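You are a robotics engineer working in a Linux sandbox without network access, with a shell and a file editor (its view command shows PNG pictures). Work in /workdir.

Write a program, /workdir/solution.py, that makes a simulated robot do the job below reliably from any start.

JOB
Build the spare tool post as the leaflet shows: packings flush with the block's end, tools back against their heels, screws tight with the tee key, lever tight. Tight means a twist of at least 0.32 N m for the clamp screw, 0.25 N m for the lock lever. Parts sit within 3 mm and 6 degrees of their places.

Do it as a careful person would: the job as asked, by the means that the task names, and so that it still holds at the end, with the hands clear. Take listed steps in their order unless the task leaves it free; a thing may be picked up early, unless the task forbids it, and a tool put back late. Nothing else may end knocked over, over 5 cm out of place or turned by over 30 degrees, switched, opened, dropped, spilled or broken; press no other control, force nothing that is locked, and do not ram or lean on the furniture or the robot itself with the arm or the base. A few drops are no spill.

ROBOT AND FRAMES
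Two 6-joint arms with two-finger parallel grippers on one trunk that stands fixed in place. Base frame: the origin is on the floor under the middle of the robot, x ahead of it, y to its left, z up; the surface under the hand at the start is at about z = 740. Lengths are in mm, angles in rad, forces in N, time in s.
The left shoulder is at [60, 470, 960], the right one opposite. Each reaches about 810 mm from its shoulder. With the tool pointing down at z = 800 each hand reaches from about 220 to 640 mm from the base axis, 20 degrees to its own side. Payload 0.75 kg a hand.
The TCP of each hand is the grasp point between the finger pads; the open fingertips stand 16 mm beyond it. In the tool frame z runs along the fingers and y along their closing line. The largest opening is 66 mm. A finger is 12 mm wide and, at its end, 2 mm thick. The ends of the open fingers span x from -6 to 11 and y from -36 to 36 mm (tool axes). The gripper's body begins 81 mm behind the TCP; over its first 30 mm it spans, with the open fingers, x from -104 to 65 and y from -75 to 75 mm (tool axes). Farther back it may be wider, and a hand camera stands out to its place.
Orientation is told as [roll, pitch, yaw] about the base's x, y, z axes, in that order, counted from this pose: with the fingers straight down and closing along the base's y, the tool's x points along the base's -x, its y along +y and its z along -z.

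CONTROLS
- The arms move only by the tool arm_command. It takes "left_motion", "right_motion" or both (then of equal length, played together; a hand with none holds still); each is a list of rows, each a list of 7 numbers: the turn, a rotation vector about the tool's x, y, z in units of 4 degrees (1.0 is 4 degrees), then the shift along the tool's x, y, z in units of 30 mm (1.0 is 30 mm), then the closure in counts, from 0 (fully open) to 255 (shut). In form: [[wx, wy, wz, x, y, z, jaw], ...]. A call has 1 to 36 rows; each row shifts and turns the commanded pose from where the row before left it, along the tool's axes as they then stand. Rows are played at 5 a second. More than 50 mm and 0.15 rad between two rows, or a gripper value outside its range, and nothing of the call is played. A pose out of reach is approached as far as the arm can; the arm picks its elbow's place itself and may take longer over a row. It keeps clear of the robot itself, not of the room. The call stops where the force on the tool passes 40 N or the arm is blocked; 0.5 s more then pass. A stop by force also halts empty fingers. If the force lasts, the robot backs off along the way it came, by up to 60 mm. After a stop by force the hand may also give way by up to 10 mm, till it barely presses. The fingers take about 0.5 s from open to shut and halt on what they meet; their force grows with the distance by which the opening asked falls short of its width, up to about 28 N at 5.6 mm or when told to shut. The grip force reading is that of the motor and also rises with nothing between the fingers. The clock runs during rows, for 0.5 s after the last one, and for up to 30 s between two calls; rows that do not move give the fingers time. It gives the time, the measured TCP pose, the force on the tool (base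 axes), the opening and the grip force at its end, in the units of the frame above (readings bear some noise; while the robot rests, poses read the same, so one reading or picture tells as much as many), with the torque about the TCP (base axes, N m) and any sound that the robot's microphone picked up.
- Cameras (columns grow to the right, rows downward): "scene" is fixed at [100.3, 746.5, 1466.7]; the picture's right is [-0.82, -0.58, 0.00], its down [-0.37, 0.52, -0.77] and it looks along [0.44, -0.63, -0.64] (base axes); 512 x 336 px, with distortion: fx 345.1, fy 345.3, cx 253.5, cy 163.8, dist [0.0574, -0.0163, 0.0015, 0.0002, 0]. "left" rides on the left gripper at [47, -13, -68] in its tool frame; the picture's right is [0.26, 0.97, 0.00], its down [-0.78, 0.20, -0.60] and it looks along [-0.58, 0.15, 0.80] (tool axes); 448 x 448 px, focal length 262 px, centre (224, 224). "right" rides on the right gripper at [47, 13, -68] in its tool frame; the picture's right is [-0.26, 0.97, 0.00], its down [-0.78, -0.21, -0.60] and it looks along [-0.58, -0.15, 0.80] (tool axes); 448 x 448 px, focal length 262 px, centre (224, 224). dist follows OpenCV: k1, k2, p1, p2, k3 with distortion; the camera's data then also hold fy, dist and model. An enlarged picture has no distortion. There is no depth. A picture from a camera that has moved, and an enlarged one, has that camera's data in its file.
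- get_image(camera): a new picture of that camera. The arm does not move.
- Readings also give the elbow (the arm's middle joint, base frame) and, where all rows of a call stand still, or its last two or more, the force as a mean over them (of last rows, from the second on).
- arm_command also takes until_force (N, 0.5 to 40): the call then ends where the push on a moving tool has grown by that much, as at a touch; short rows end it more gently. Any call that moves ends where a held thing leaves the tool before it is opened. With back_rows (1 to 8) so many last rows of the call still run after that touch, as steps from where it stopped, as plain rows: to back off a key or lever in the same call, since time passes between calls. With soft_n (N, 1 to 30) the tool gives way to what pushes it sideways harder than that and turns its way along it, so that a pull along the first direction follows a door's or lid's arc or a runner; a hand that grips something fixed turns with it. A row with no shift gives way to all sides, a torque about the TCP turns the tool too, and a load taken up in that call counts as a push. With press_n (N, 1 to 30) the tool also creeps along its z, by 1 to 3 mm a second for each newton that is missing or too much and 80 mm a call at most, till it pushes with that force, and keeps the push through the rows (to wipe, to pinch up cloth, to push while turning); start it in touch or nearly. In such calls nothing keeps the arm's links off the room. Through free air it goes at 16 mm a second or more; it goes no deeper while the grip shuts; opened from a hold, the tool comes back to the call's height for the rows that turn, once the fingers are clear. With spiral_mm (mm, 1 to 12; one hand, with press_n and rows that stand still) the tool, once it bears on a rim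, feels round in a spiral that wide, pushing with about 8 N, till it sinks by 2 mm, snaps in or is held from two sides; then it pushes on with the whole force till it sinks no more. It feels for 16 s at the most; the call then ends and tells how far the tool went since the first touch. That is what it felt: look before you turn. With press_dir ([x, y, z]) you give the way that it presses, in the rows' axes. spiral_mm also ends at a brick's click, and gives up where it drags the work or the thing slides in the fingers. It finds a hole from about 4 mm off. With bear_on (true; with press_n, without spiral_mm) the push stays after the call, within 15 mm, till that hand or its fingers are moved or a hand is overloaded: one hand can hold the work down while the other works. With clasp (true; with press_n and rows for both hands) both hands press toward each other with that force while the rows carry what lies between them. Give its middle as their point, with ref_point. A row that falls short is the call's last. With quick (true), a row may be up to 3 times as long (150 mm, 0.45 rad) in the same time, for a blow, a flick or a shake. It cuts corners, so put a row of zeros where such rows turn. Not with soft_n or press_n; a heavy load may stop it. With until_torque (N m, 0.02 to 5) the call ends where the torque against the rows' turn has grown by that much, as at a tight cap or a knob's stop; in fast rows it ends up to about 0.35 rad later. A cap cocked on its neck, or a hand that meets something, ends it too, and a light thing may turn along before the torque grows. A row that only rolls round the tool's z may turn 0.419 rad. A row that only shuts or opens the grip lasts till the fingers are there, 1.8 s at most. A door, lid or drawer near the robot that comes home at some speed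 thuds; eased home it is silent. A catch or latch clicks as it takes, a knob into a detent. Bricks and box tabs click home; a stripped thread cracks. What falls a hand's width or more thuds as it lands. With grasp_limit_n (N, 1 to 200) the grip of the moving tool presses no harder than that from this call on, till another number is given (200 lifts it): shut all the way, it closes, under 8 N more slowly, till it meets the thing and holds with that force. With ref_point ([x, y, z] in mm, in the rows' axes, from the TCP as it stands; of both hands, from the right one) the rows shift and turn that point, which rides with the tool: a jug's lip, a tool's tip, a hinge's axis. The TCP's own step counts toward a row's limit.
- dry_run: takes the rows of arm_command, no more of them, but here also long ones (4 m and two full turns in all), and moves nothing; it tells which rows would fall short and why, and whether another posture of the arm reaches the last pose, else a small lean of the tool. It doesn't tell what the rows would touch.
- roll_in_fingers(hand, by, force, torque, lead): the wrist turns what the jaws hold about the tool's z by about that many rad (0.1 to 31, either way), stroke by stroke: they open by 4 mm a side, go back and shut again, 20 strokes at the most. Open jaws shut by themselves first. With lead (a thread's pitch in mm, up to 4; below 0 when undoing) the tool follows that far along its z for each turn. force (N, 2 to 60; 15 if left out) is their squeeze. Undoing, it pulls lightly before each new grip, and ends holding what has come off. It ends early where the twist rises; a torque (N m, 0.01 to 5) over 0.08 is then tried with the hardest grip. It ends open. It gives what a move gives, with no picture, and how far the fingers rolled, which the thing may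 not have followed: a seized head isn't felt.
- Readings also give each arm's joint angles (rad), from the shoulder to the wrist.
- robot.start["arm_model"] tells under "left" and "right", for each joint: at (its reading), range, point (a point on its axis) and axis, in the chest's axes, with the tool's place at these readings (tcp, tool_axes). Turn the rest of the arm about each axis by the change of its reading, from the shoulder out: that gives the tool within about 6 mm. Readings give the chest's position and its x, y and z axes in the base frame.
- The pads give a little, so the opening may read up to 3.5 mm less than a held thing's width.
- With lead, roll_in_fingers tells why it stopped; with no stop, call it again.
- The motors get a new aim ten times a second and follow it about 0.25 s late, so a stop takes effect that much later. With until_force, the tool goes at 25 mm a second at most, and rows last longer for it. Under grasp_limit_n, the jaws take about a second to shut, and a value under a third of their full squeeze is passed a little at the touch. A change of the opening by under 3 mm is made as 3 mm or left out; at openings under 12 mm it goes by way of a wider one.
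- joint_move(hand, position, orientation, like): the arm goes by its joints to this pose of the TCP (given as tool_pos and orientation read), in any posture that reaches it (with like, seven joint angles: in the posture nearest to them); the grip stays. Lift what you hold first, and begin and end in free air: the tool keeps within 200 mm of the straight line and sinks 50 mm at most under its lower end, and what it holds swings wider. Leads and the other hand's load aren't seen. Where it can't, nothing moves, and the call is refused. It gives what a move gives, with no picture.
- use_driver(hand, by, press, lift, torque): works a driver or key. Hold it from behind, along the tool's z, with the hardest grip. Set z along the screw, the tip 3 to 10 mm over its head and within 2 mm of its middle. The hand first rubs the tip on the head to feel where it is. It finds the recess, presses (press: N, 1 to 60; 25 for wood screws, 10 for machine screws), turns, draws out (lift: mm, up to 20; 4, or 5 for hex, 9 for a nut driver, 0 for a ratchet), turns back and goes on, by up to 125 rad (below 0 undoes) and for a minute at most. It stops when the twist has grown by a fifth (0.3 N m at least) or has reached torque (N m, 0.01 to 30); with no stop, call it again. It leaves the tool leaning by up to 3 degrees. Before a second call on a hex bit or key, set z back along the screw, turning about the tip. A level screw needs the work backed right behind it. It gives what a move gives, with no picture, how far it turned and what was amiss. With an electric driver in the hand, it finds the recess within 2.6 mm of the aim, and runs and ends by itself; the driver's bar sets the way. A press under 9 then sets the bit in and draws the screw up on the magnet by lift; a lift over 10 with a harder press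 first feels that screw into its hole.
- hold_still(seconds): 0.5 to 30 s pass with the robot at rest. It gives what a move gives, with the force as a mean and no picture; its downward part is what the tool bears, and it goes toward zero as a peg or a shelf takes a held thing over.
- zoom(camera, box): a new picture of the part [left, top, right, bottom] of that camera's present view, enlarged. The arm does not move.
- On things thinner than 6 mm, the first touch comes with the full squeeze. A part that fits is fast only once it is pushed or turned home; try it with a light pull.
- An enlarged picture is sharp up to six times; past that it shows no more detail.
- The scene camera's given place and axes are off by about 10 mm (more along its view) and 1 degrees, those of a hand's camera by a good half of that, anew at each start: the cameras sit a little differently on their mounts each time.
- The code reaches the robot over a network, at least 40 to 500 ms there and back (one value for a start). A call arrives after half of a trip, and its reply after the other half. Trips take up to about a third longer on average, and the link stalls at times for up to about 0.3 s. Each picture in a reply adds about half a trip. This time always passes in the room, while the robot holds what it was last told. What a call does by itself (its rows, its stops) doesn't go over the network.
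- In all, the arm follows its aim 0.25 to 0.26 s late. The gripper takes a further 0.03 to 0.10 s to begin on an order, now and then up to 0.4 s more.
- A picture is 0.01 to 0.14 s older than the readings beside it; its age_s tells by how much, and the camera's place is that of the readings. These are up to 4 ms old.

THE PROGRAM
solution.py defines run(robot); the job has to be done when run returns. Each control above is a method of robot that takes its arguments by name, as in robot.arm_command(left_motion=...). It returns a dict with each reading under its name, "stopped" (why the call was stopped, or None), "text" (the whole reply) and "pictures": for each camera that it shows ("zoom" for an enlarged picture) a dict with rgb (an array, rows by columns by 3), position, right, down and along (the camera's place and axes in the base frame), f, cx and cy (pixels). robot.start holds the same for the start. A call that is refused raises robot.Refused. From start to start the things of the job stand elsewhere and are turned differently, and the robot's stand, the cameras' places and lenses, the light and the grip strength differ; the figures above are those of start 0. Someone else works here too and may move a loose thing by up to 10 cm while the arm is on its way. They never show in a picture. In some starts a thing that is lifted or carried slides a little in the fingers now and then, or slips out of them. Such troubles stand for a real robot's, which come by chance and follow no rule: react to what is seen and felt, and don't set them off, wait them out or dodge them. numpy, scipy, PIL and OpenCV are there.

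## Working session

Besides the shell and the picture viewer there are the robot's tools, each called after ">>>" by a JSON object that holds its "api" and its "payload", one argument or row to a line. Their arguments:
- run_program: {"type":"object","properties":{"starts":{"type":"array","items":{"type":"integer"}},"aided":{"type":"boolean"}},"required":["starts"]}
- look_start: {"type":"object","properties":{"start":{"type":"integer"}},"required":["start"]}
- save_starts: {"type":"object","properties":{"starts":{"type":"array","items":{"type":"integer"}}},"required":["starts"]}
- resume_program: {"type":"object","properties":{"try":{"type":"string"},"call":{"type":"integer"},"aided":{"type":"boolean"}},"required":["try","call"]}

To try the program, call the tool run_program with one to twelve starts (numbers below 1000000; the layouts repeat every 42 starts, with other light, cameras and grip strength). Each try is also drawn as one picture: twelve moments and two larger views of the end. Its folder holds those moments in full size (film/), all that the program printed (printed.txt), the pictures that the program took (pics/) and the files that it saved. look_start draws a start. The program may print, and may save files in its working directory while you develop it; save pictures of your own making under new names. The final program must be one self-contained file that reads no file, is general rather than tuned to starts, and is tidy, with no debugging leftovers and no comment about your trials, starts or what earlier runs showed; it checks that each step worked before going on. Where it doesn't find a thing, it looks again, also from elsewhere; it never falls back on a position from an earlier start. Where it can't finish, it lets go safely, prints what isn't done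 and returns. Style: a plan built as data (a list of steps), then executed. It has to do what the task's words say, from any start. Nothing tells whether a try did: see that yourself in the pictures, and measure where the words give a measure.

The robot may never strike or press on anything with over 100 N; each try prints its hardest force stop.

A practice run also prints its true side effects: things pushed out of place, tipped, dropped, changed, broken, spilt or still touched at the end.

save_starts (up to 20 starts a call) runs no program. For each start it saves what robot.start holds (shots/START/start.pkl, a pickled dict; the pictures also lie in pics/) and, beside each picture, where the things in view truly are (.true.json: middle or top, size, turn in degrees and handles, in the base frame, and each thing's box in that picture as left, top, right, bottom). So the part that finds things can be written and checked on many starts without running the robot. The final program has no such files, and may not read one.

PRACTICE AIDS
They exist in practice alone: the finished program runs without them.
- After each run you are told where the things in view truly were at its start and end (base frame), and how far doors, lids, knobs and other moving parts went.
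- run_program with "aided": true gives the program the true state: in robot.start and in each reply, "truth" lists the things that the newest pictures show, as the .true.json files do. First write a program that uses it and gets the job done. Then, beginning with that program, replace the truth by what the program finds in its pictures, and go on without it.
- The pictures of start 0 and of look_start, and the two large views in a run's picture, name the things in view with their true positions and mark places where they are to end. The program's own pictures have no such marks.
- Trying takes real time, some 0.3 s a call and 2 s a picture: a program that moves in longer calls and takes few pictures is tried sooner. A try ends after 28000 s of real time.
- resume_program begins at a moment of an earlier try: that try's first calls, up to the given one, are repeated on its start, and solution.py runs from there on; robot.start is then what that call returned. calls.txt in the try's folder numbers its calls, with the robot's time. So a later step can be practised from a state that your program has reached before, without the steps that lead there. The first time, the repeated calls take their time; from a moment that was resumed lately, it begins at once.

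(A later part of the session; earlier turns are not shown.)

```bash
cd /workdir && wc -l src/* && cat src/9_turn.py
```

```text
   150 src/1_math.py
   320 src/2_vision.py
   158 src/3_parts.py
   145 src/4_find.py
   294 src/5_arm.py
   292 src/6_cell.py
   196 src/7_grasp.py
   470 src/8_handle.py
   401 src/9_turn.py
   178 src/9_zplan.py
   111 src/dev.py
  2715 total


# ---------------------------------------------------------------- screws

PITCH, LEAD_IN, SCREW_TRAVEL = 1.25, 6.6, 14.5
AJAR = 20


def start_thread(cell, kind, number, base, hole, lead_in):
    """Stands a screw or the lever in the plain mouth of its thread, and gives it a first part of a turn."""
    mouth, angles = base.pose @ at(*hole - lead_in * Z), np.arange(1, 5) * 12 * DEG

    def by_its_head(part):
        stance = Stance(cell, part, mouth, [at(z=16), *swept(mouth, angles[:2])], turns(36))
        stance.costs[..., stance.widths < 10] = np.inf
        return [stance]

    def over(height):
        return base.pose @ at(*hole + height * Z) @ turn

    def free(U):
        near = arm.leeway(U) > 0 and abs(arm.joints(U) - arm.q).max() < 1.5
        return near and room(gripper_shape(round(arm.width + SPARE)), U, cell.obstacles()) > 0.8

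    arm, T = fetch(cell, locate(cell, kind), by_its_head)
    thing, turn = arm.held, pose(inv(base.pose) @ T)
    cell.travel(arm, over(16) @ inv(thing.in_hand))
    for _ in range(6):
        gauge(cell, arm, thing, base)
        off = gap(over(3), thing.pose)
        say('   over', off[:3] / DEG, off[3:])
        bring(arm, over(3))
        if length(off[3:5]) > 2.5 or length(off[:3]) > 3 * DEG:
            continue
        for height in (-2, -lead_in - 1):
            arm.glide(over(height) @ inv(thing.in_hand), step=2, free=False)
            arm.settle(over(height) @ inv(thing.in_hand), thing.in_hand[:3, 3], 0.8, 1.6, tries=2, free=False)
        gauge(cell, arm, thing, base)
        say('   in', G(thing.pose, over(0)))
        if apply(inv(over(0)), thing.pose[:3, 3])[2] < 1.8 - lead_in:
            way = [over(-lead_in - 2) @ rz(-angle) @ inv(thing.in_hand) for angle in (0, *angles)]
            arm.glide(way[0], *itertools.takewhile(free, way[1:]), free=False)
            thing.mounted, cell.fitted[kind, number] = True, thing
            let_go(arm, 20)
            gauge(cell, arm, thing, base)
            say('   started', G(thing.pose, over(0)), tr(kind, thing.middle, 40))
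            return
        bring(arm, over(5))
    raise Trouble(f'the {kind} does not go onto its thread')


def plan_strokes(cell, screw, head, sinking):
    """The arm, the tool pose at the start of the best stroke of the wrist round a head, and that stroke's angle."""
    rolls, points, best = np.arange(-160, 161, 10) * DEG, cell.obstacles(screw), (0, None)
    points = points[(length(points - head) < 190) & (points[:, 2] > head[2] - 22)]
    for tilt, arm, swing in itertools.product(np.arange(5, 46, 5) * DEG, cell.arms, np.arange(-60, 61, 20) * DEG):
        T, worth = at(*head) @ tool_axes(arm.azimuth(head) + swing, tilt) @ at(z=-12.5), 1 - tilt / 2
        if 0.1 * worth < best[0] or arm.leeway(T) < 0.05 or arm.joints(T)[2] < 0.85:
            continue
        rolled = T @ np.array([rz(roll) for roll in rolls])
        fine = (arm.leeway(rolled) > 0.05) & (abs(rolled[:, 2, 1]) < 0.58)
        for z in (-sinking, 0):
            fine[fine] = [room(gripper_shape(AJAR), at(z=z) @ U, points) > 2.8 for U in rolled[fine]]
        turned = np.unwrap(heading(rolled[:, :3, 1].T))
        for first, span in itertools.product(range(len(rolls)), range(2, 15)):
            gain = (turned[first] - turned[min(first + span, len(rolls) - 1)]) / (span + 12) * worth
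            if gain > best[0] and first + span < len(rolls) and fine[first:first + span + 1].all():
                best = gain, (arm, rolled[first], rolls[span] - rolls[0])
    if best[1] is None:
        raise Trouble('no hand can turn the screw')
    return best[1]


def twirl(cell, screw, head, sinking, more):
    """Turns a head with strokes of the wrist while it sinks by so much, and on for some more mm of thread."""
    arm, T, span = plan_strokes(cell, screw, head, sinking)
    say('   strokes', arm.side, round(180 - lean(T) / DEG), round(span / DEG), arm.joints(T))
    cell.travel(arm, T @ rz(span / 2) @ at(z=-40), AJAR)
    arm.glide(T @ rz(span / 2) @ at(z=-8), step=8)
    arm.settle(T @ rz(span / 2), 12.5 * Z, 0.7, 1.0)
    arm.roll(-span / 2)
    arm.send()
    for sunk in np.arange(0, sinking + more, 0.75 * span * PITCH / (2 * np.pi)):
        start = at(z=-min(sunk, sinking)) @ T
        arm.settle(start, 12.5 * Z, 0.9, 1.0, tries=2)
        for opening, angle in ((0, span), (AJAR, -span)):
            arm.set_jaw(opening)
            arm.queue(arm.command)
            arm.roll(angle)
        try:
            arm.send(grasp_limit_n=8)
        except Slip:
            arm.grip(AJAR)
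            arm.glide(start)
    arm.glide(arm.pose @ at(z=-40), free=False)
    return arm


def run_down(cell, screw, hole):
    """Turns a screw with the fingers until it stands on the tool."""
    block, last = cell.block, False
    for _ in range(10):
        left = apply(inv(block.pose), screw.pose[:3, 3])[2] - hole[2] + SCREW_TRAVEL
        say('   ran', round(left, 2), tr('screw', screw.middle), parts())
        if last and left < 0.45:
            return
        last = left < 2
        sinking = max(left, 0) if last else 0.58 * left
        head = apply(block.pose, hole + (27 - SCREW_TRAVEL + max(left, 0)) * Z)
        arm = twirl(cell, screw, head, sinking, 0.6 * last)
        gauge(cell, arm, screw, block, [screw.pose @ at(z=-sinking * k) for k in (0.5, 1)])
    raise Trouble('the screw does not run down')


# ---------------------------------------------------------------- the key

SOCKET = Shape().line(*3.53 * circle(6), 3.53 * X)
HEAD_TOP = (30 - SCREW_TRAVEL) * Z
SEARCH = np.concatenate([[0 * X], circle(6), 1.7 * circle(12)[1::2], 2 * circle(6), 2.8 * circle(18)])
SCREW_TWIST, PRIED, BACKLASH = 0.9, 2.0, 12 * DEG


def find_socket(cell, number):
    """Notes how the hexagon in a screw's head is turned in the block, by a look from above."""
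    block, hole = cell.block, SCREW_HOLES[number]
    top = apply(block.pose, hole + HEAD_TOP)
    for arm in cell.arms:
        if arm.held:
            cell.travel(arm, cell.home(arm))
    arm, earlier = cell.nearest_arm(top), []
    for swing in (0, 0.6, -0.6, 0.3, -0.3):
        if cell.look_from_above(arm, top, 170, swing):
            view = cell.view(arm, np.concatenate([apply(block.pose, block.shape.corners), [top]]), 1.0)
            view.target = top
            anchor(cell, [view], cell.slide)
            if remeasure(cell, [view], block):
                anchor(cell, [view], block)
            view.blockers = view.hands + [(cell.slide.shape, cell.slide.pose)]
            starts = [view.slid(SOCKET, block.pose @ at(*hole + HEAD_TOP) @ rz(a * DEG), 12) for a in range(0, 60, 5)]
            fit = max((refine(SOCKET, T, belief((0.1, 0.1, 5), 0.5), [view], (5, 3, 2, 1.3, 1)) for T in starts),
                      key=lambda f: f.score)
            say('   socket', round(fit.score, 2), fit.points, P(inv(block.pose) @ fit.pose), ktr(top))
            yaw = heading((inv(block.pose) @ fit.pose)[:3, 0])
            if fit.score > 0.55 and fit.points >= 9:
                if fit.score > 0.77 or any(abs(wrap(yaw - other, 60 * DEG)) < 6 * DEG for other in earlier):
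                    cell.sockets[number] = yaw
                    return
                earlier.append(yaw)
    raise Trouble('the socket of the screw is not seen')


def swing(arm, place, G):
    """The widest range of yaws through which an arm can turn the upright key with the grasp G."""
    T = at(*place) @ np.array(turns(72) * 2) @ G
    q = inverse(arm.side, T)
    fine = (arm.leeway(T) > 0.02) & (abs(q - np.roll(q, 1, 0)).max(1) < 0.5)
    runs = np.array(list(itertools.accumulate(fine, lambda n, f: (n + 1) * f, initial=0)))
    return (runs.argmax() - np.array([runs.max(), 1])) * 5 * DEG


def key_in_hand(cell, costs):
    """Gets the key into a hand, and passes it on until it is held well, by the costs for each arm and grasp."""
    if arm := next((arm for arm in cell.arms if arm.held), None):
        firsts = np.full(costs.shape, np.inf)
        firsts[cell.arms.index(arm), arm.grasp] = 0
        _, passes = plan_relay(cell, arm.held, firsts, costs)
    else:
        key = locate(cell, 'key')
        cell.key_yaw = heading(key.pose[:3, 0]) if cell.key_yaw is None else cell.key_yaw
        start = Stance(cell, key, key.pose, symmetries=turns(1))
        first, passes = plan_relay(cell, key, start.verified(), costs)
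        arm = take(cell, start, *first)
    for T, g in passes:
        say('   pass', arm.side, P(T), grasps('key')[1][g], P(grasps('key')[0][g]))
        arm = hand_over(cell, arm, T, g)
    return arm


def turning_costs(cell):
    """Costs for the arms and the grasps on the key's bar, by how far they turn it over all the screws."""
    (G, widths, _), heads = grasps('key'), apply(cell.slide.pose, np.add(SCREW_HOLES, HEAD_TOP + 3 * Z))
    spans = np.zeros((2, len(G)))
    for (a, arm), g in itertools.product(enumerate(cell.arms), np.flatnonzero(widths == 14)):
        spans[a, g] = min(np.ptp(swing(arm, head, G[g])) for head in heads)
    say('   spans', spans.max(1) / DEG)
    return np.where(spans >= min(spans.max(), 84 * DEG), 30 / np.clip(spans, 0.1, 2.0), np.inf)


def sink(arm, aim, offsets, wiggle, depth):
    """Tries the key's tip in a hole at aim() and all round it; returns the pose from which it sank by so much."""
    for offset in offsets:
        T, grasp = at(*offset) @ aim(), inv(arm.held.in_hand)
        bring(arm, at(z=2.5) @ T, sideways=0.4)
        h = gap(arm.pose @ arm.held.in_hand, T)[3:]
        way, push = [T @ grasp], (depth + 4.2) * arm.yielding(arm.held.in_hand[:3, 3])
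        for U in (T @ rz(turn * DEG) for turn in wiggle):
            if arm.leeway(U @ grasp) > -0.04:
                arm.glide(*way, nudge(U, push) @ grasp, step=1.5, free=False)
                say('   peck', offset, h, G(arm.pose @ arm.held.in_hand, T))
                if (arm.pose @ arm.held.in_hand)[2, 3] < T[2, 3] - depth:
                    return U
                way = []
        draw_out(arm, T @ rz(-6 * DEG), 12 * DEG)


def draw_out(arm, T, easing):
    """Lifts the key out of a socket at T, turning it back so that it comes free."""
    for low, high in ((0, easing), (easing + 6 * DEG, 0), (-6 * DEG, easing)):
        way = [at(z=z) @ T @ rz(turn) for z, turn in ((-3, low), (3, (low + high) / 2), (10, high), (10, easing / 2))]
        arm.glide(*[U @ inv(arm.held.in_hand) for U in way], step=3, turn=0.05, free=False)
        arm.check_hold()
        if (arm.pose @ arm.held.in_hand)[2, 3] > T[2, 3] + 5:
            return
        say('   stuck', G(arm.pose @ arm.held.in_hand, T))
    raise Trouble('the key sticks in the socket')


def wrench(arm, T, span):
    """Turns the key on from T in small steps, until its twist pries the fingers; tells how far it has come to that."""
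    slack, angle, effort = arm.opening, 0.0, 0.0
    while angle < span and effort < 1:
        angle = min(span, angle + (2 if effort > 0.45 else 6) * DEG)
        arm.glide(T @ rz(-angle) @ inv(arm.held.in_hand), free=False)
        effort = max((arm.opening - slack) / PRIED, arm.reply[arm.side + '_ft_torque'][2] / SCREW_TWIST)
        say('      wrench', round(angle / DEG), *FT(arm), arm.opening)
    return effort


def tighten(cell, number):
    """Turns a screw with the key, which is set in anew after each stroke, until the twist is there."""
    block, head = cell.block, SCREW_HOLES[number] + HEAD_TOP

    def aim():
        gauge(cell, arm, key, block)
        say('   ', G(key.pose, block.pose @ place), ktr(key.pose[:3, 3]))
        return block.pose @ place

    def yaw_of(T):
        return heading((inv(block.pose) @ T)[:3, 0])

    for _ in range(8):
        if number not in cell.sockets:
            find_socket(cell, number)
        arm = key_in_hand(cell, turning_costs(cell))
        key = arm.held
        low, high = swing(arm, apply(block.pose, head), inv(key.in_hand)) - heading(block.pose[:3, 0])
        if high - low < 67 * DEG and length(gap(inv(key.in_hand), grasps('key')[0][arm.grasp])[:3]) > 2.5 * DEG:
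            stow_key(cell)
            continue
        high = min(high, (low + high) / 2 + 55 * DEG)
        place = at(*head) @ rz(high - (high - cell.sockets.pop(number)) % (60 * DEG))
        cell.travel(arm, at(z=10) @ block.pose @ place @ inv(key.in_hand))
        T = sink(arm, aim, 1.2 * SEARCH[:13], (0, 7, -7, 15), 2.8)
        if T is None:
            continue
        span = wrap(yaw_of(T) - low - np.pi / 2) + np.pi / 2
        cell.make_room(arm, [arm.joints(T @ rz(-a) @ inv(key.in_hand)) for a in np.linspace(0, span, 8)])
        effort = wrench(arm, at(z=-7) @ T, span)
        say('   stroke', round(span / DEG), round((high - low) / DEG), round(effort, 2))
        eased = T @ rz(heading((inv(T) @ arm.pose @ key.in_hand)[:3, 0]) + 8 * DEG * min(effort, 1))
        draw_out(arm, eased, BACKLASH)
        if effort >= (1 if high - low > 84 * DEG else 0.58):
            return
        if effort > 0.3:
            cell.sockets[number] = yaw_of(eased) + BACKLASH
    raise Trouble('the screw does not get tight')


def look_past_key(cell, arm, stand, home):
    """Measures the key's block with the camera of the hand that holds the key, from near the key's place."""
    key, points = arm.held, cell.obstacles()
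    rim = apply(stand.pose, stand.shape.edges(300 * Z, 8)[0])
    shifts = [at(*far * way + up * Z) for far in (40, 70, 100) for way in circle(12) for up in (45, 80, 130)]
    worth = [(arm.sight(T, rim) - length(shift[:3, 3]) / 500, T) for shift in shifts
             if arm.leeway(T := shift @ home @ inv(key.in_hand)) > 0.03 and arm.clearance(T, arm.opening, points) > 9]
    cell.travel(arm, max(worth, key=lambda option: option[0])[1])
    view = cell.view(arm)
    find_in_hand(arm, [cell.aimed(view, key)])
    guess = cell.aimed(view, stand).slid(stand.shape, stand.pose, 20, level=True)
    if not remeasure(cell, [view], stand, [guess]):
        raise Trouble('the block of the key is not where it was')
    say('   stand', max(w for w, _ in worth), P(stand.pose), P(guess), P(arm.held.pose), ktr())


def stow_key(cell):
    """Stands the key in its block, turned as it was."""
    stand = locate(cell, 'key block')
    key = next((arm.held for arm in cell.arms if arm.held), None) or locate(cell, 'key')

    def home():
        return at(*apply(stand.pose, 6 * Z)) @ rz(cell.key_yaw)

    def mouth():
        with contextlib.suppress(Unreachable):
            gauge(cell, arm, key, stand)
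        say('   ', G(key.pose, at(z=28) @ home()), ktr())
        return at(z=28) @ home()

    arm = key_in_hand(cell, Stance(cell, key, home(), [at(z=15), at(z=45)], turns(1)).verified())
    key = arm.held
    look_past_key(cell, arm, stand, home())
    cell.travel(arm, at(z=38) @ home() @ inv(key.in_hand))
    T = sink(arm, mouth, 1.7 * SEARCH, (0, 6, 0), 6.5)
    if T is None:
        raise Trouble('the key does not go into its block')
    arm.glide(at(z=-28) @ T @ inv(key.in_hand), step=4, free=False)
    say('   down', G(arm.pose @ arm.held.in_hand, home()))
    if (arm.pose @ key.in_hand)[2, 3] > home()[2, 3] + 10:
        raise Trouble('the key does not go down in its block')
    let_go(arm)
    if not cell.inspect(key) or length(key.middle - apply(home(), key.shape.middle)) > 18:
        raise Trouble('the key does not stand in its block')


def square_block(cell):
    """Turns the block, which the key has swung against its pin, back to the middle of its play."""
    block = cell.block
    examine(cell, cell.fitted['tool', 0], block)
    for tries_left in reversed(range(4)):
        before, yaw = block.pose, heading((inv(cell.slide.pose) @ block.pose)[:3, 0])
        say('   yaw', yaw / DEG, parts())
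        if abs(yaw) < (2 if tries_left else 5) * DEG:
            return
        arm = shift(cell, block, *swept(block.pose, [1.2 * yaw]))
        block.pose = before
        cell.move(block, before @ rz(-yaw))
        gauge(cell, arm, block, cell.slide, [before])
    raise Trouble('the block does not stand square')


# ---------------------------------------------------------------- the lever

LEVER_PITCH, LEVER_LEAD_IN, LEVER_SEAT = 1.5, 4.0, 83.6
LEVER_TWIST, LEVER_PRIED, LEVER_LAG = 0.85, 3.0, 16.0


def crank(cell, lever, count):
    """Pushes the handle round with the shut fingers, for so many turns or until it resists."""
    here = inv(cell.slide.pose) @ lever.pose
    first, height = heading(here[:3, 0]) + 55 * DEG, here[2, 3]

    def pin(axes, angle):
        sunk = max(LEVER_SEAT, height - LEVER_PITCH * angle / (2 * np.pi))
        return at(*apply(cell.slide.pose @ rz(first - angle), (48, 0, sunk + 34.5))) @ axes @ at(-2, 0, 2)

    azimuths = {arm: arm.azimuth(cell.slide.pose[:3, 3]) for arm in cell.arms}
    options = [(arm, tool_axes(azimuths[arm], tilt * DEG), tilt) for arm in cell.arms for tilt in range(5, 60, 5)]
    cost, arm, axes = min(((strain(arm, [pin(axes, a) for a in np.arange(12) * 30 * DEG]) + tilt / 12, arm, axes)
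                           for arm, axes, tilt in options), key=lambda option: option[0])
    if cost == np.inf:
        raise Trouble('no hand can push the lever round')
    cell.travel(arm, pin(axes, 0) @ at(z=-45), 0)
    angles = np.arange(0, 2 * np.pi * count + 55 * DEG, 20 * DEG)
    cell.make_room(arm, [arm.joints(pin(axes, a)) for a in angles[:18]])
    arm.glide(pin(axes, 0), step=8)
    quick = 1 + max(0, int(18 * (height - LEVER_SEAT - 1.0) / LEVER_PITCH))
    for way in [angles[:quick], *angles[quick:, None]]:
        arm.follow([arm.joints(pin(axes, a)) for a in way], free=False)
        lag = gap(pin(axes, way[-1]), arm.pose)[3:]
        say('      crank', round(way[-1] / DEG), lag)
        if length(lag) > 14:
            break
    arm.glide(arm.pose @ at(z=-50), free=False)
    sunk = max(LEVER_SEAT, height - LEVER_PITCH * way[-1] / (2 * np.pi))
    lever.pose = cell.slide.pose @ at(z=sunk) @ rz(first - way[-1])
    gauge(cell, arm, lever, cell.slide, [lever.pose @ turn for turn in turns(18)] + [lever.pose @ at(z=height - sunk)])
    say('   cranked', P(inv(cell.slide.pose) @ lever.pose), tr('lever', lever.middle, 60))


def run_lever_down(cell, lever):
    for _ in range(5):
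        left = apply(inv(cell.slide.pose), lever.pose[:3, 3])[2] - LEVER_SEAT
        if left < 0.7:
            return
        crank(cell, lever, (left + 0.4) / LEVER_PITCH)
    raise Trouble('the lever does not run down')


def pull_lever(cell, lever):
    """Takes the handle and pulls it round; tells whether it has resisted so that it pries the fingers or holds the arm."""
    by_handle = np.where((grasps('lever')[0] @ at(*TIP))[:, 0, 3] > 38, 0, np.inf)
    stances = {span: Stance(cell, lever, lever.pose, swept(lever.pose, np.linspace(0, span * DEG, 5)))
               for span in (96, 72, 48, 24)}
    span = min(stances, key=lambda span: (stances[span].costs + by_handle).min() + 400 / span)
    a, g = stances[span].best(by_handle)
    arm, angle, effort = cell.arms[a], 0, 0.0
    close_on(cell, arm, lever, lever.pose, g)
    T, slack = lever.pose, arm.opening
    cell.make_room(arm, [arm.joints(motion @ arm.pose) for motion in stances[span].way])
    while angle < span and effort < 1:
        angle += 4 if effort > 0.3 else 8
        goal = T @ rz(-angle * DEG) @ inv(lever.in_hand)
        arm.glide(goal, free=False)
        lag, felt = length(gap(goal, arm.pose)[3:5]), arm.twist_about(T[:3, 3])
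        effort = max((arm.opening - slack) / LEVER_PRIED, lag / LEVER_LAG, min(felt / LEVER_TWIST, lag / 3.5))
        say('      pull', angle, round(effort, 2), round(felt, 2), G(goal, arm.pose), *FT(arm), arm.opening)
    let_go(arm)
    lever.pose = T @ rz(-angle * DEG)
    gauge(cell, arm, lever, cell.slide, [lever.pose @ rz(back * DEG) for back in range(10, angle + 10, 10)])
    say('   pulled', P(inv(cell.slide.pose) @ lever.pose), tr('lever', lever.middle, 60))
    return effort >= 1
```

```bash
cd /workdir && cat src/9_zplan.py && cat src/5_arm.py
```

```text
# ---------------------------------------------------------------- the steps of the job

def calibrate(cell):
    cell.sightings.clear()
    for arm in cell.arms:
        cell.find_fingers(arm)
        cell.travel(arm, cell.home(arm))
    for arm in cell.arms:
        cell.calibrate(arm)


def bring_within_reach(cell):
    """Moves the parts that the finished post would shield from both hands."""
    block = cell.slide.pose @ at(z=8)
    post = [Thing('block', block), Thing('collar', block @ at(z=42))]
    post += [Thing(kind, block @ place @ on) for place in PACKING_PLACES
             for kind, on in (('packing', at()), ('tool', ON_PACKING))]
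    for thing in cell.standing():
        if thing.kind in PINCHES and thing.kind != 'key' and length(thing.middle - cell.slide.middle) < 260:
            everything, cell.things = cell.things, [t for t in cell.things if t.kind not in PINCHES] + post
            stances = (Stance(cell, thing, thing.pose, skew=skew * DEG) for skew in (0, 28, -28, 56, -56))
            shielded = not any(stance.is_possible() for stance in stances)
            cell.things = everything
            if shielded and cell.inspect(thing):
                move_aside(cell, thing)


def put_on_stud(cell, kind, base, height, hovers):
    seat, thing = cell.slide.pose @ at(z=height), locate(cell, kind)
    for _ in range(3):
        thing.pose = thing.pose @ max(SYMMETRIES[kind], key=lambda turn: np.trace((thing.pose @ turn)[:3, :3]))
        if length(gap(thing.pose, seat) * [0, 0, 25, 1, 1, 1]) < 4:
            thing.mounted = True
            return
        thing = thread_on(cell, thing, cell.all(base)[0], seat, hovers)
    raise Trouble(f'the {kind} is not on its seat')


def put_in_slot(cell, kind, slot):
    if kind == 'tool' and ('tool', slot) not in cell.fitted:
        put_in_slot(cell, 'packing', slot)
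    if (kind, slot) not in cell.fitted:
        slide_in(cell, kind, slot, *ENTRIES[kind, slot])
    set_right(cell, slot, 1.1)


def put_in_screw(cell, number):
    if ('screw', number) in cell.fitted:
        examine(cell, cell.fitted['screw', number], cell.block)
    else:
        start_thread(cell, 'screw', number, cell.block, SCREW_HOLES[number], LEAD_IN)
    run_down(cell, cell.fitted['screw', number], SCREW_HOLES[number])


def put_on_lever(cell):
    if ('lever', 0) in cell.fitted:
        lever = cell.fitted['lever', 0]
        examine(cell, lever, cell.slide, [lever.pose @ turn for turn in turns(18)])
    else:
        start_thread(cell, 'lever', 0, cell.slide, STUD_TOP * Z, LEVER_LEAD_IN)
    run_lever_down(cell, cell.fitted['lever', 0])


def tighten_lever(cell):
    put_on_lever(cell)
    if not any(pull_lever(cell, cell.fitted['lever', 0]) for _ in range(12)):
        raise Trouble('the lever does not get tight')


def clear_hands(cell):
    for arm in cell.arms:
        cell.travel(arm, cell.home(arm))


ENTRIES = {('packing', 0): (0, 0, 4), ('packing', 1): (17, 17, 3), ('tool', 0): (2.8, -0.4, 2.3), ('tool', 1): (2.8, 0, 2.3)}
PLAN = [
    ('calibrate the arms on the slide', calibrate),
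    ('find the parts', Cell.survey),
    ('bring the parts within reach', bring_within_reach),
    ('put the sleeve on', put_on_stud, 'sleeve', 'slide', 0, [STUD_TOP + 3]),
    ('put the ring on', put_on_stud, 'ring', 'sleeve', 0, [STUD_TOP + 4, 51]),
    ('put the block on', put_on_stud, 'block', 'sleeve', 8, [96, 44]),
    *[(f'put {kind} {slot + 1} in', put_in_slot, kind, slot) for kind, slot in ENTRIES],
    *[(f'run screw {number + 1} down', put_in_screw, number) for number in range(4)],
    *[(f'check slot {slot + 1}', set_right, slot, 1.9) for slot in (0, 1)],
    *[(f'look at the socket of screw {number + 1}', find_socket, number) for number in range(4)],
    *[(f'tighten screw {number + 1}', tighten, number) for number in range(4)],
    ('put the key back', stow_key),
    ('square the block', square_block),
    ('put the collar on', put_on_stud, 'collar', 'slide', 50.3, [STUD_TOP - 47]),
    ('put the washer on', put_on_stud, 'washer', 'slide', 78.6, [STUD_TOP - 75]),
    ('run the lever down', put_on_lever),
    ('tighten the lever', tighten_lever),
    ('take the hands away', clear_hands),
]
ATTEMPTS = 4


def back_out(cell, arm):
    """Frees a hand, and what it holds, from whatever they are close to."""
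    arm.rows = []
    if not arm.held:
        arm.grip(arm.opening + 6 * (arm.jaw > 250 and arm.opening > 2))
    if arm.clearance(arm.pose, arm.opening, cell.obstacles()) < 8:
        way_out = at(z=LOOK) @ arm.pose if arm.way_out is None else arm.way_out
        arm.glide(way_out if arm.held else arm.pose @ at(z=-LOOK), step=6, free=False)


def lay_down(cell, arm):
    """Lays the held thing on the table: as it is meant to rest if the grasp allows that, else as it is held."""
    thing, points = arm.held, cell.obstacles()
    as_held = resting(thing.kind, pose(arm.pose @ thing.in_hand))
    for places in ([T @ turn for T in resting_poses(cell, thing) for turn in SYMMETRIES.get(thing.kind, turns(1))],
                   [at(*spot) @ turn @ as_held for spot in free_spots(cell, thing) for turn in turns(12)]):
        tools = np.array(places) @ inv(thing.in_hand)
        costs = strain(arm, [tools, at(z=30) @ tools])
        for T in tools[costs.argsort()[:min(100, (costs < np.inf).sum())]]:
            if room(gripper_shape(round(arm.width + SPARE)), T, points) > 0.5:
                cell.travel(arm, at(z=30) @ T)
                arm.glide(T, step=6, free=False)
                return let_go(arm)
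    raise Trouble(f'there is no place to lay the {thing.kind} down')


def recover(cell, keep_key):
    """Brings both arms back to where any step can begin."""
    for arm in cell.arms:
        if arm.held and arm.held.mounted or arm.held and arm.held is arm.twin.held:
            let_go(arm)
        back_out(cell, arm)
    for arm in cell.arms:
        if arm.held and arm.held.kind != 'key':
            lay_down(cell, arm)
        elif arm.held and not keep_key:
            stow_key(cell)
    for arm in cell.arms:
        if not arm.held:
            cell.travel(arm, cell.home(arm))


def attempt(action, *arguments):
    """Tells whether an action went through; prints the reason if not."""
    try:
        action(*arguments)
        return True
    except Exception as trouble:
        print(f'{trouble}')
        say('   TROUBLE', traceback.format_exc())
        return False


def release(cell):
    for arm in cell.arms:
        if arm.held:
            arm.rows = []
            let_go(arm)


def execute(cell, plan):
    for number, (name, action, *arguments) in enumerate(plan):
        say('#####', name)
        for tries_left in reversed(range(ATTEMPTS)):
            if attempt(action, cell, *arguments):
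                break
            if not any(attempt(recover, cell, tries_left > 0) for _ in range(3)):
                attempt(release, cell)
                attempt(recover, cell, False)
        else:
            print('Not done:', '; '.join(step[0] for step in plan[number:]))
            return
        keep(cell, PLAN.index(plan[number]))
    print('The tool post is built.')


def run(robot):
    execute(Cell(robot), PLAN)

# ---------------------------------------------------------------- the arms

SIDES = {'left': -1, 'right': 1}
RANGES = np.array([[-3.0, 3.0], [-1.7, 1.21], [0.64, 2.9], [-2.9, 2.9], [0.2, 2.1], [-2.95, 2.95]])
STOPS = np.array([[-3.03, 3.03], [-1.8, 1.21], [0.61, 3.08], [-3.03, 3.03], [0.1, 2.18], [-3.03, 3.03]])
READING_OFFSETS = np.array([0, -1.4, 0.9, 0, -0.2, 0]) / 1000
DROOP = np.array([0, 54, 16, 40, 40, 0]) / 1e6
YIELD = np.array([0, 6, 2, 16, 16, 16]) / 1e6
FRICTION = np.array([2, 10.5, 6.5, 3, 4, 2.5]) / 1000
TRUNK_FRONT, TRUNK_TOP = 182, 843
ARM_WEIGHT, LIFTING_MOMENT = 9.0, 7330.0
UPPER_ARM, CROOK = np.hypot(60, 300), np.arctan2(60, 300)


def shoulder(side):
    return np.array([60, -470 * SIDES[side], 960.0])


def links(side, q):
    s = SIDES[side]
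    steps = [at(*shoulder(side)) @ rz(s * q[0]), ry(q[1]), at(60, 0, 300) @ ry(q[2]),
             at(z=300) @ rz(s * q[3]), ry(q[4]), rz(s * q[5]) @ at(z=200)]
    return np.array(list(itertools.accumulate(steps, np.matmul)))


def forward(side, q):
    return links(side, q)[-1]


def jacobian(side, q, point=(0, 0, 0)):
    """How the tool turns, and a point of the tool frame moves, with each joint."""
    L = links(side, q)
    axes = np.where(np.array([1, 0, 0, 1, 0, 1])[:, None], SIDES[side] * L[:, :3, 2], L[:, :3, 1])
    return np.concatenate([axes.T, np.cross(axes, apply(L[-1], point) - L[:, :3, 3]).T])


def elbow_angle(side, T):
    """The elbow's angle at one tool pose or many; a pose that is too far gives a straight elbow."""
    reach = length(T[..., :3, 3] - 200 * T[..., :3, 2] - shoulder(side))
    return CROOK + np.arccos(np.clip((reach ** 2 - UPPER_ARM ** 2 - 300 ** 2) / (600 * UPPER_ARM), -1, 1))


def inverse(side, T):
    """The joint angles of one tool pose or many."""
    s, wrist = SIDES[side], (T[..., :3, 3] - 200 * T[..., :3, 2] - shoulder(side)).T
    bend = elbow_angle(side, T) - CROOK
    lift = np.arctan2(np.hypot(*wrist[:2]), wrist[2]) - np.arctan2(300 * np.sin(bend), UPPER_ARM + 300 * np.cos(bend))
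    forearm = Rotation.from_euler('ZY', np.transpose([heading(wrist), lift + bend]))
    x, y, z = (forearm.inv().as_matrix() @ T[..., :3, :3]).T
    return np.transpose([s * heading(wrist), lift - CROOK, bend + CROOK, s * heading(z),
                         np.arccos(np.clip(z[2], -1, 1)), s * np.arctan2(y[2], -x[2])])


def trunk_gap(T):
    """The gap between the gripper, at one pose or many, and the robot's trunk."""
    poses, skin = T.reshape(-1, 4, 4), gripper_shape(OPEN).skin[0][::12]
    gaps, near = np.full(len(poses), 100.0), poses[:, 0, 3] - 200 * poses[:, 0, 2].clip(0) < TRUNK_FRONT + 170
    x, z = (poses[near, k, :3] @ skin.T + poses[near, k, 3:] for k in (0, 2))
    gaps[near] = np.maximum(x - TRUNK_FRONT, z - TRUNK_TOP).min(1)
    return gaps.reshape(T.shape[:-2])


def leverage(side, q):
    """The lever of the hand's weight about each joint."""
    return jacobian(side, q, (0, 0, -100))[5]


def camera_pose(picture):
    axes = np.stack([picture['right'], picture['down'], picture['along']], 1)
    return pose(Rotation.from_matrix(axes).as_matrix(), picture['position'])


class Arm:
    """One arm.  It leads each joint's command by that joint's droop and friction."""

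    def __init__(self, robot, side, fallen):
        self.robot, self.side, self.fallen, self.twin = robot, side, fallen, None
        self.errors = np.zeros(14)
        self.lead, self.band = np.zeros(6), np.zeros(6)
        self.jaw, self.held, self.grasp, self.width = 0.0, None, None, 0.0
        self.command, self.rows, self.goal, self.directions = None, [], None, None
        self.jolted, self.way_out = False, None
        self.read(robot.start)
        self.lens = inv(forward(side, self.q)) @ camera_pose(robot.start['pictures'][side])

    def read(self, reply):
        side, self.reply = self.side, reply
        told = pose(Rotation.from_euler('xyz', reply[side + '_orientation']).as_matrix() @ ry(np.pi)[:3, :3],
                    reply[side + '_tool_pos'])
        q = np.delete(reply[side + '_joint angles'], 2) + READING_OFFSETS
        J, trust = jacobian(side, q), belief(0.06, 0.12)
        self.q = q + np.linalg.solve(J.T @ trust @ J + np.eye(6) / 0.0007 ** 2, J.T @ trust @ gap(told, forward(side, q)))
        self.opening = reply[side + '_opening']

    def true_pose(self, q, errors=None):
        """Where the fingers truly are at these readings: joint offsets, sag, and the fingers' seat."""
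        e = self.errors if errors is None else errors
        sag = np.array([0, e[6], e[7], 0, 0, 0]) * leverage(self.side, q) / 500
        return forward(self.side, q + e[:6] + sag) @ twist(e[8:])

    @property
    def pose(self):
        return self.true_pose(self.q)

    def joints(self, T):
        """The readings at which the fingers truly are at T."""
        q = inverse(self.side, T @ inv(twist(self.errors[8:]))) - self.errors[:6]
        return q - np.array([0, *self.errors[6:8], 0, 0, 0]) * leverage(self.side, q) / 500

    def leeway(self, T):
        """How far the joints are from the ends of their ranges, and from the trunk, at one tool pose or many."""
        q = inverse(self.side, T) - self.errors[:6]
        return np.minimum(np.minimum(q - RANGES[:, 0], RANGES[:, 1] - q).min(-1), trunk_gap(T) / 400)

    def clearance(self, T, opening, points):
        """The gap that the hand and its load leave to the table and to the points, with the tool at T."""
        load = room(self.held.shape, T @ self.held.in_hand, points) if self.held else np.inf
        return min(load, room(gripper_shape(round(opening)), T, points))

    def azimuth(self, point):
        return heading(np.subtract(point[:2], shoulder(self.side)[:2]))

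    def balls(self, q):
        """Balls that cover the forearm and the hand: their centres and radii."""
        L = links(self.side, q)
        forearm = np.c_[np.linspace(L[2, :3, 3], L[3, :3, 3], 6), np.full(6, 50)]
        return np.concatenate([forearm, np.c_[apply(L[-1], HAND_BALLS[:, :3]), HAND_BALLS[:, 3]]])

    def aim(self, q, directions):
        """The commanded pose that holds the joints at q while they turn in these directions."""
        droop = DROOP * leverage(self.side, q)
        if self.held:
            centre = apply(self.held.in_hand, self.held.shape.middle)
            droop += YIELD * WEIGHTS.get(self.held.kind, 0.5) * jacobian(self.side, q, centre)[5]
        friction = FRICTION + 0.42 * abs(droop) + self.band
        return forward(self.side, np.clip(q + droop + self.lead + directions * friction, *STOPS.T))

    def queue(self, *poses):
        """Adds the rows that lead to these commanded poses."""
        for T in poses:
            for piece in between(self.command, T, 48, 0.145):
                d = gap(inv(self.command) @ piece, np.eye(4))
                self.rows.append([*d[:3] / (4 * DEG), *d[3:] / 30, self.jaw])
                self.command = piece

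    def trace(self, path):
        """Adds the rows that run through these joint readings."""
        path = np.array([self.goal if self.rows else self.q, *path])
        if abs(np.diff(path, axis=0)).max() > 1.0:
            raise Trouble(f'the {self.side} wrist would have to swing round')
        pieces = [np.linspace(a, b, int(abs(b - a).max() / 0.2) + 2)[1:] for a, b in zip(path, path[1:])]
        path = np.concatenate([path[:1], *pieces])
        directions = np.clip(np.diff(path, axis=0) / 0.0004, -1, 1)
        self.queue(*[self.aim(q, d) for q, d in zip(path, [directions[0], *directions])])
        self.goal, self.directions = path[-1], directions[-1]

    def send(self, **options):
        """Plays the rows."""
        rows, self.rows = self.rows, []
        for k in range(0, len(rows), 36):
            self.read(self.robot.arm_command(**{self.side + '_motion': rows[k:k + 36]}, **options))
            self.twin.read(self.reply)
            if why := self.reply['stopped'] or 'out of reach' in self.reply['text'] and 'a pose is out of reach':
                self.command, self.jolted = forward(self.side, self.q), True
                self.resync()
                raise (Slip if 'left the tool' in why else Stop)(f'the {self.side} arm was stopped: {why}')

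    def follow(self, path, free=True):
        """Runs through joint readings and rests in the middle of the friction's band, where nothing creeps."""
        for _ in range(3):
            self.trace(path)
            self.queue(self.command, self.command, self.aim(self.goal, 0))
            try:
                self.send()
                break
            except Slip:
                self.check_hold()
                path = path[length(path - self.q).argmin():]
        if free and abs(self.goal - self.q).max() > 0.06:
            self.jolted = True
            raise Trouble(f'the {self.side} arm does not get where it is sent')
        if free:
            short = np.clip(self.goal - self.q, -0.012, 0.012)
            self.lead = np.clip(self.lead + 0.25 * short * abs(self.directions), -0.02, 0.02)
            self.band = np.clip(self.band + 0.06 * short * self.directions, -0.003, 0.004)

    def arrive(self, path):
        """Follows a path through free air to a pose that the hand can come back to."""
        self.way_out = None
        self.follow(path)
        if abs(self.lead).max() > 0.008:
            self.resync()
        self.way_out = self.pose

    def line(self, *poses, step=15.0, turn=0.1):
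        """Joint readings on straight lines through true poses, from where the rows end."""
        first = self.true_pose(self.goal) if self.rows else self.pose
        return [self.joints(T) for A, B in zip([first, *poses], poses) for T in between(A, B, step, turn)]

    def glide(self, *poses, step=15.0, turn=0.1, free=True):
        self.follow(self.line(*poses, step=step, turn=turn), free)

    def yielding(self, point):
        """The step of the command that presses a point of the tool 1 mm straight down on what bears it."""
        J = jacobian(self.side, self.q, point)
        step = J @ (YIELD * J[5])
        return -step / step[5]

    def twist_about(self, point):
        """The twist on the tool, in N m, about the vertical through a point."""
        force, torque = (self.reply[self.side + name] for name in ('_contact_force', '_ft_torque'))
        return torque[2] + np.cross(self.pose[:3, 3] - point, force)[2] / 1000

    def check_hold(self):
        if self.held and not -4.5 < self.opening - self.width < 4:
            lost, self.held = self.held, None
            self.fallen.add(lost.kind)
            raise Slip(f'the {lost.kind} is not in the fingers')

    def roll(self, angle):
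        """Adds rows that turn only the last joint."""
        n = int(abs(angle) / 0.36) + 1
        self.rows += [[0, 0, angle / n / (4 * DEG), 0, 0, 0, self.jaw] for _ in range(n + 1)]
        self.rows[-1][2], self.command = 0, self.command @ rz(angle)

    def settle(self, T, point=TIP, sideways=0.6, height=1.0, tries=5, free=True):
        """Small corrections, with as few of the large joints as will do, until a tool point is in place."""
        learned = self.lead, self.band
        for _ in range(tries):
            error = gap(T @ at(*point), self.pose @ at(*point))
            if length(error[3:5]) < sideways and abs(error[5]) < height and length(error[:3]) < 0.8 * DEG:
                break
            J, trust = jacobian(self.side, self.q, point), belief(0.4, (sideways / 2, sideways / 2, height / 2))
            choices = []
            for moving in itertools.product((0, 1), repeat=3):
                K = J * [*moving, 1, 1, 1]
                step = np.linalg.solve(K.T @ trust @ K + np.eye(6) / 0.02 ** 2, K.T @ trust @ error)
                left = error - K @ step
                choices.append((left @ trust @ left + 3 * sum(moving), step))
            self.follow([self.q + min(choices, key=lambda c: c[0])[1]], free)
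        if length(gap(T @ at(*point), self.pose @ at(*point))[3:]) > 3.5:
            self.lead, self.band = learned

    def set_jaw(self, opening):
        """Takes effect with the next move."""
        self.jaw = float(np.clip(255 * (1 - opening / OPEN), 0, 255))

    def grip(self, opening, **options):
        self.set_jaw(opening)
        self.queue(self.command, self.command)
        self.send(**options)

    def wake(self, T):
        """Sets the commanded pose anew, by a move of the joints."""
        q = self.joints(T)
        command = self.aim(q - self.lead, 0)
        angles = Rotation.from_matrix((command @ ry(np.pi))[:3, :3]).as_euler('xyz')
        self.read(self.robot.joint_move(hand=self.side, position=command[:3, 3], orientation=angles,
                                        like=np.insert(q, 2, 0)))
        self.command, self.lead, self.jolted = command, np.zeros(6), False

    def resync(self):
        """Makes the commanded pose known again; its reckoning is lost at a stop, and drifts with many rows."""
        with contextlib.suppress(self.robot.Refused):
            self.wake(self.pose)

    def looking(self, point, distance, azimuth, tilt, roll=0.0, pixel=(0, -0.3)):
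        """The tool pose that shows a point in the part of the picture that the fingers leave free."""
        camera = tool_axes(azimuth, tilt, roll) @ self.lens
        return pose(camera, point - distance * unit(camera[:3, :3] @ [*pixel, 1])) @ inv(self.lens)

    def sight(self, T, points):
        """The share of the points that the camera shows past the fingers and their load, with the tool at T."""
        eye, points = self.lens[:3, 3], apply(inv(T), points)
        x, y, z = apply(inv(self.lens), points).T
        seen = (np.maximum(abs(x), abs(y)) < 0.8 * z) & ~finger_shape(round(self.opening)).hides(eye, points)
        return (seen & ~self.held.shape.hides(*(apply(inv(self.held.in_hand), p) for p in (eye, points)))).mean()

    def view(self, points=None, margin=1.25):
        """A new picture, enlarged round the points if there are any."""
        box = None
        if points is not None:
            P = apply(inv(self.pose @ self.lens), points)
            u = np.clip(224 + 262.3 * P[:, :2] / np.maximum(P[:, 2:], 10), 0, 448)
            size = int(np.clip(margin * np.ptp(u, axis=0).max() + 8, 76, 448))
            corner = np.clip((u.min(0) + u.max(0) - size) / 2, 0, 448 - size).astype(int).tolist()
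            box = corner + [c + size for c in corner] if size < 400 else None
        reply = self.robot.zoom(camera=self.side, box=box) if box else self.robot.get_image(camera=self.side)
        picture = reply['pictures']['zoom' if box else self.side]
        view = View(picture, self.pose @ self.lens, [(finger_shape(round(self.opening)), self.pose)])
        view.arm, view.q = self, self.q.copy()
        return view
```

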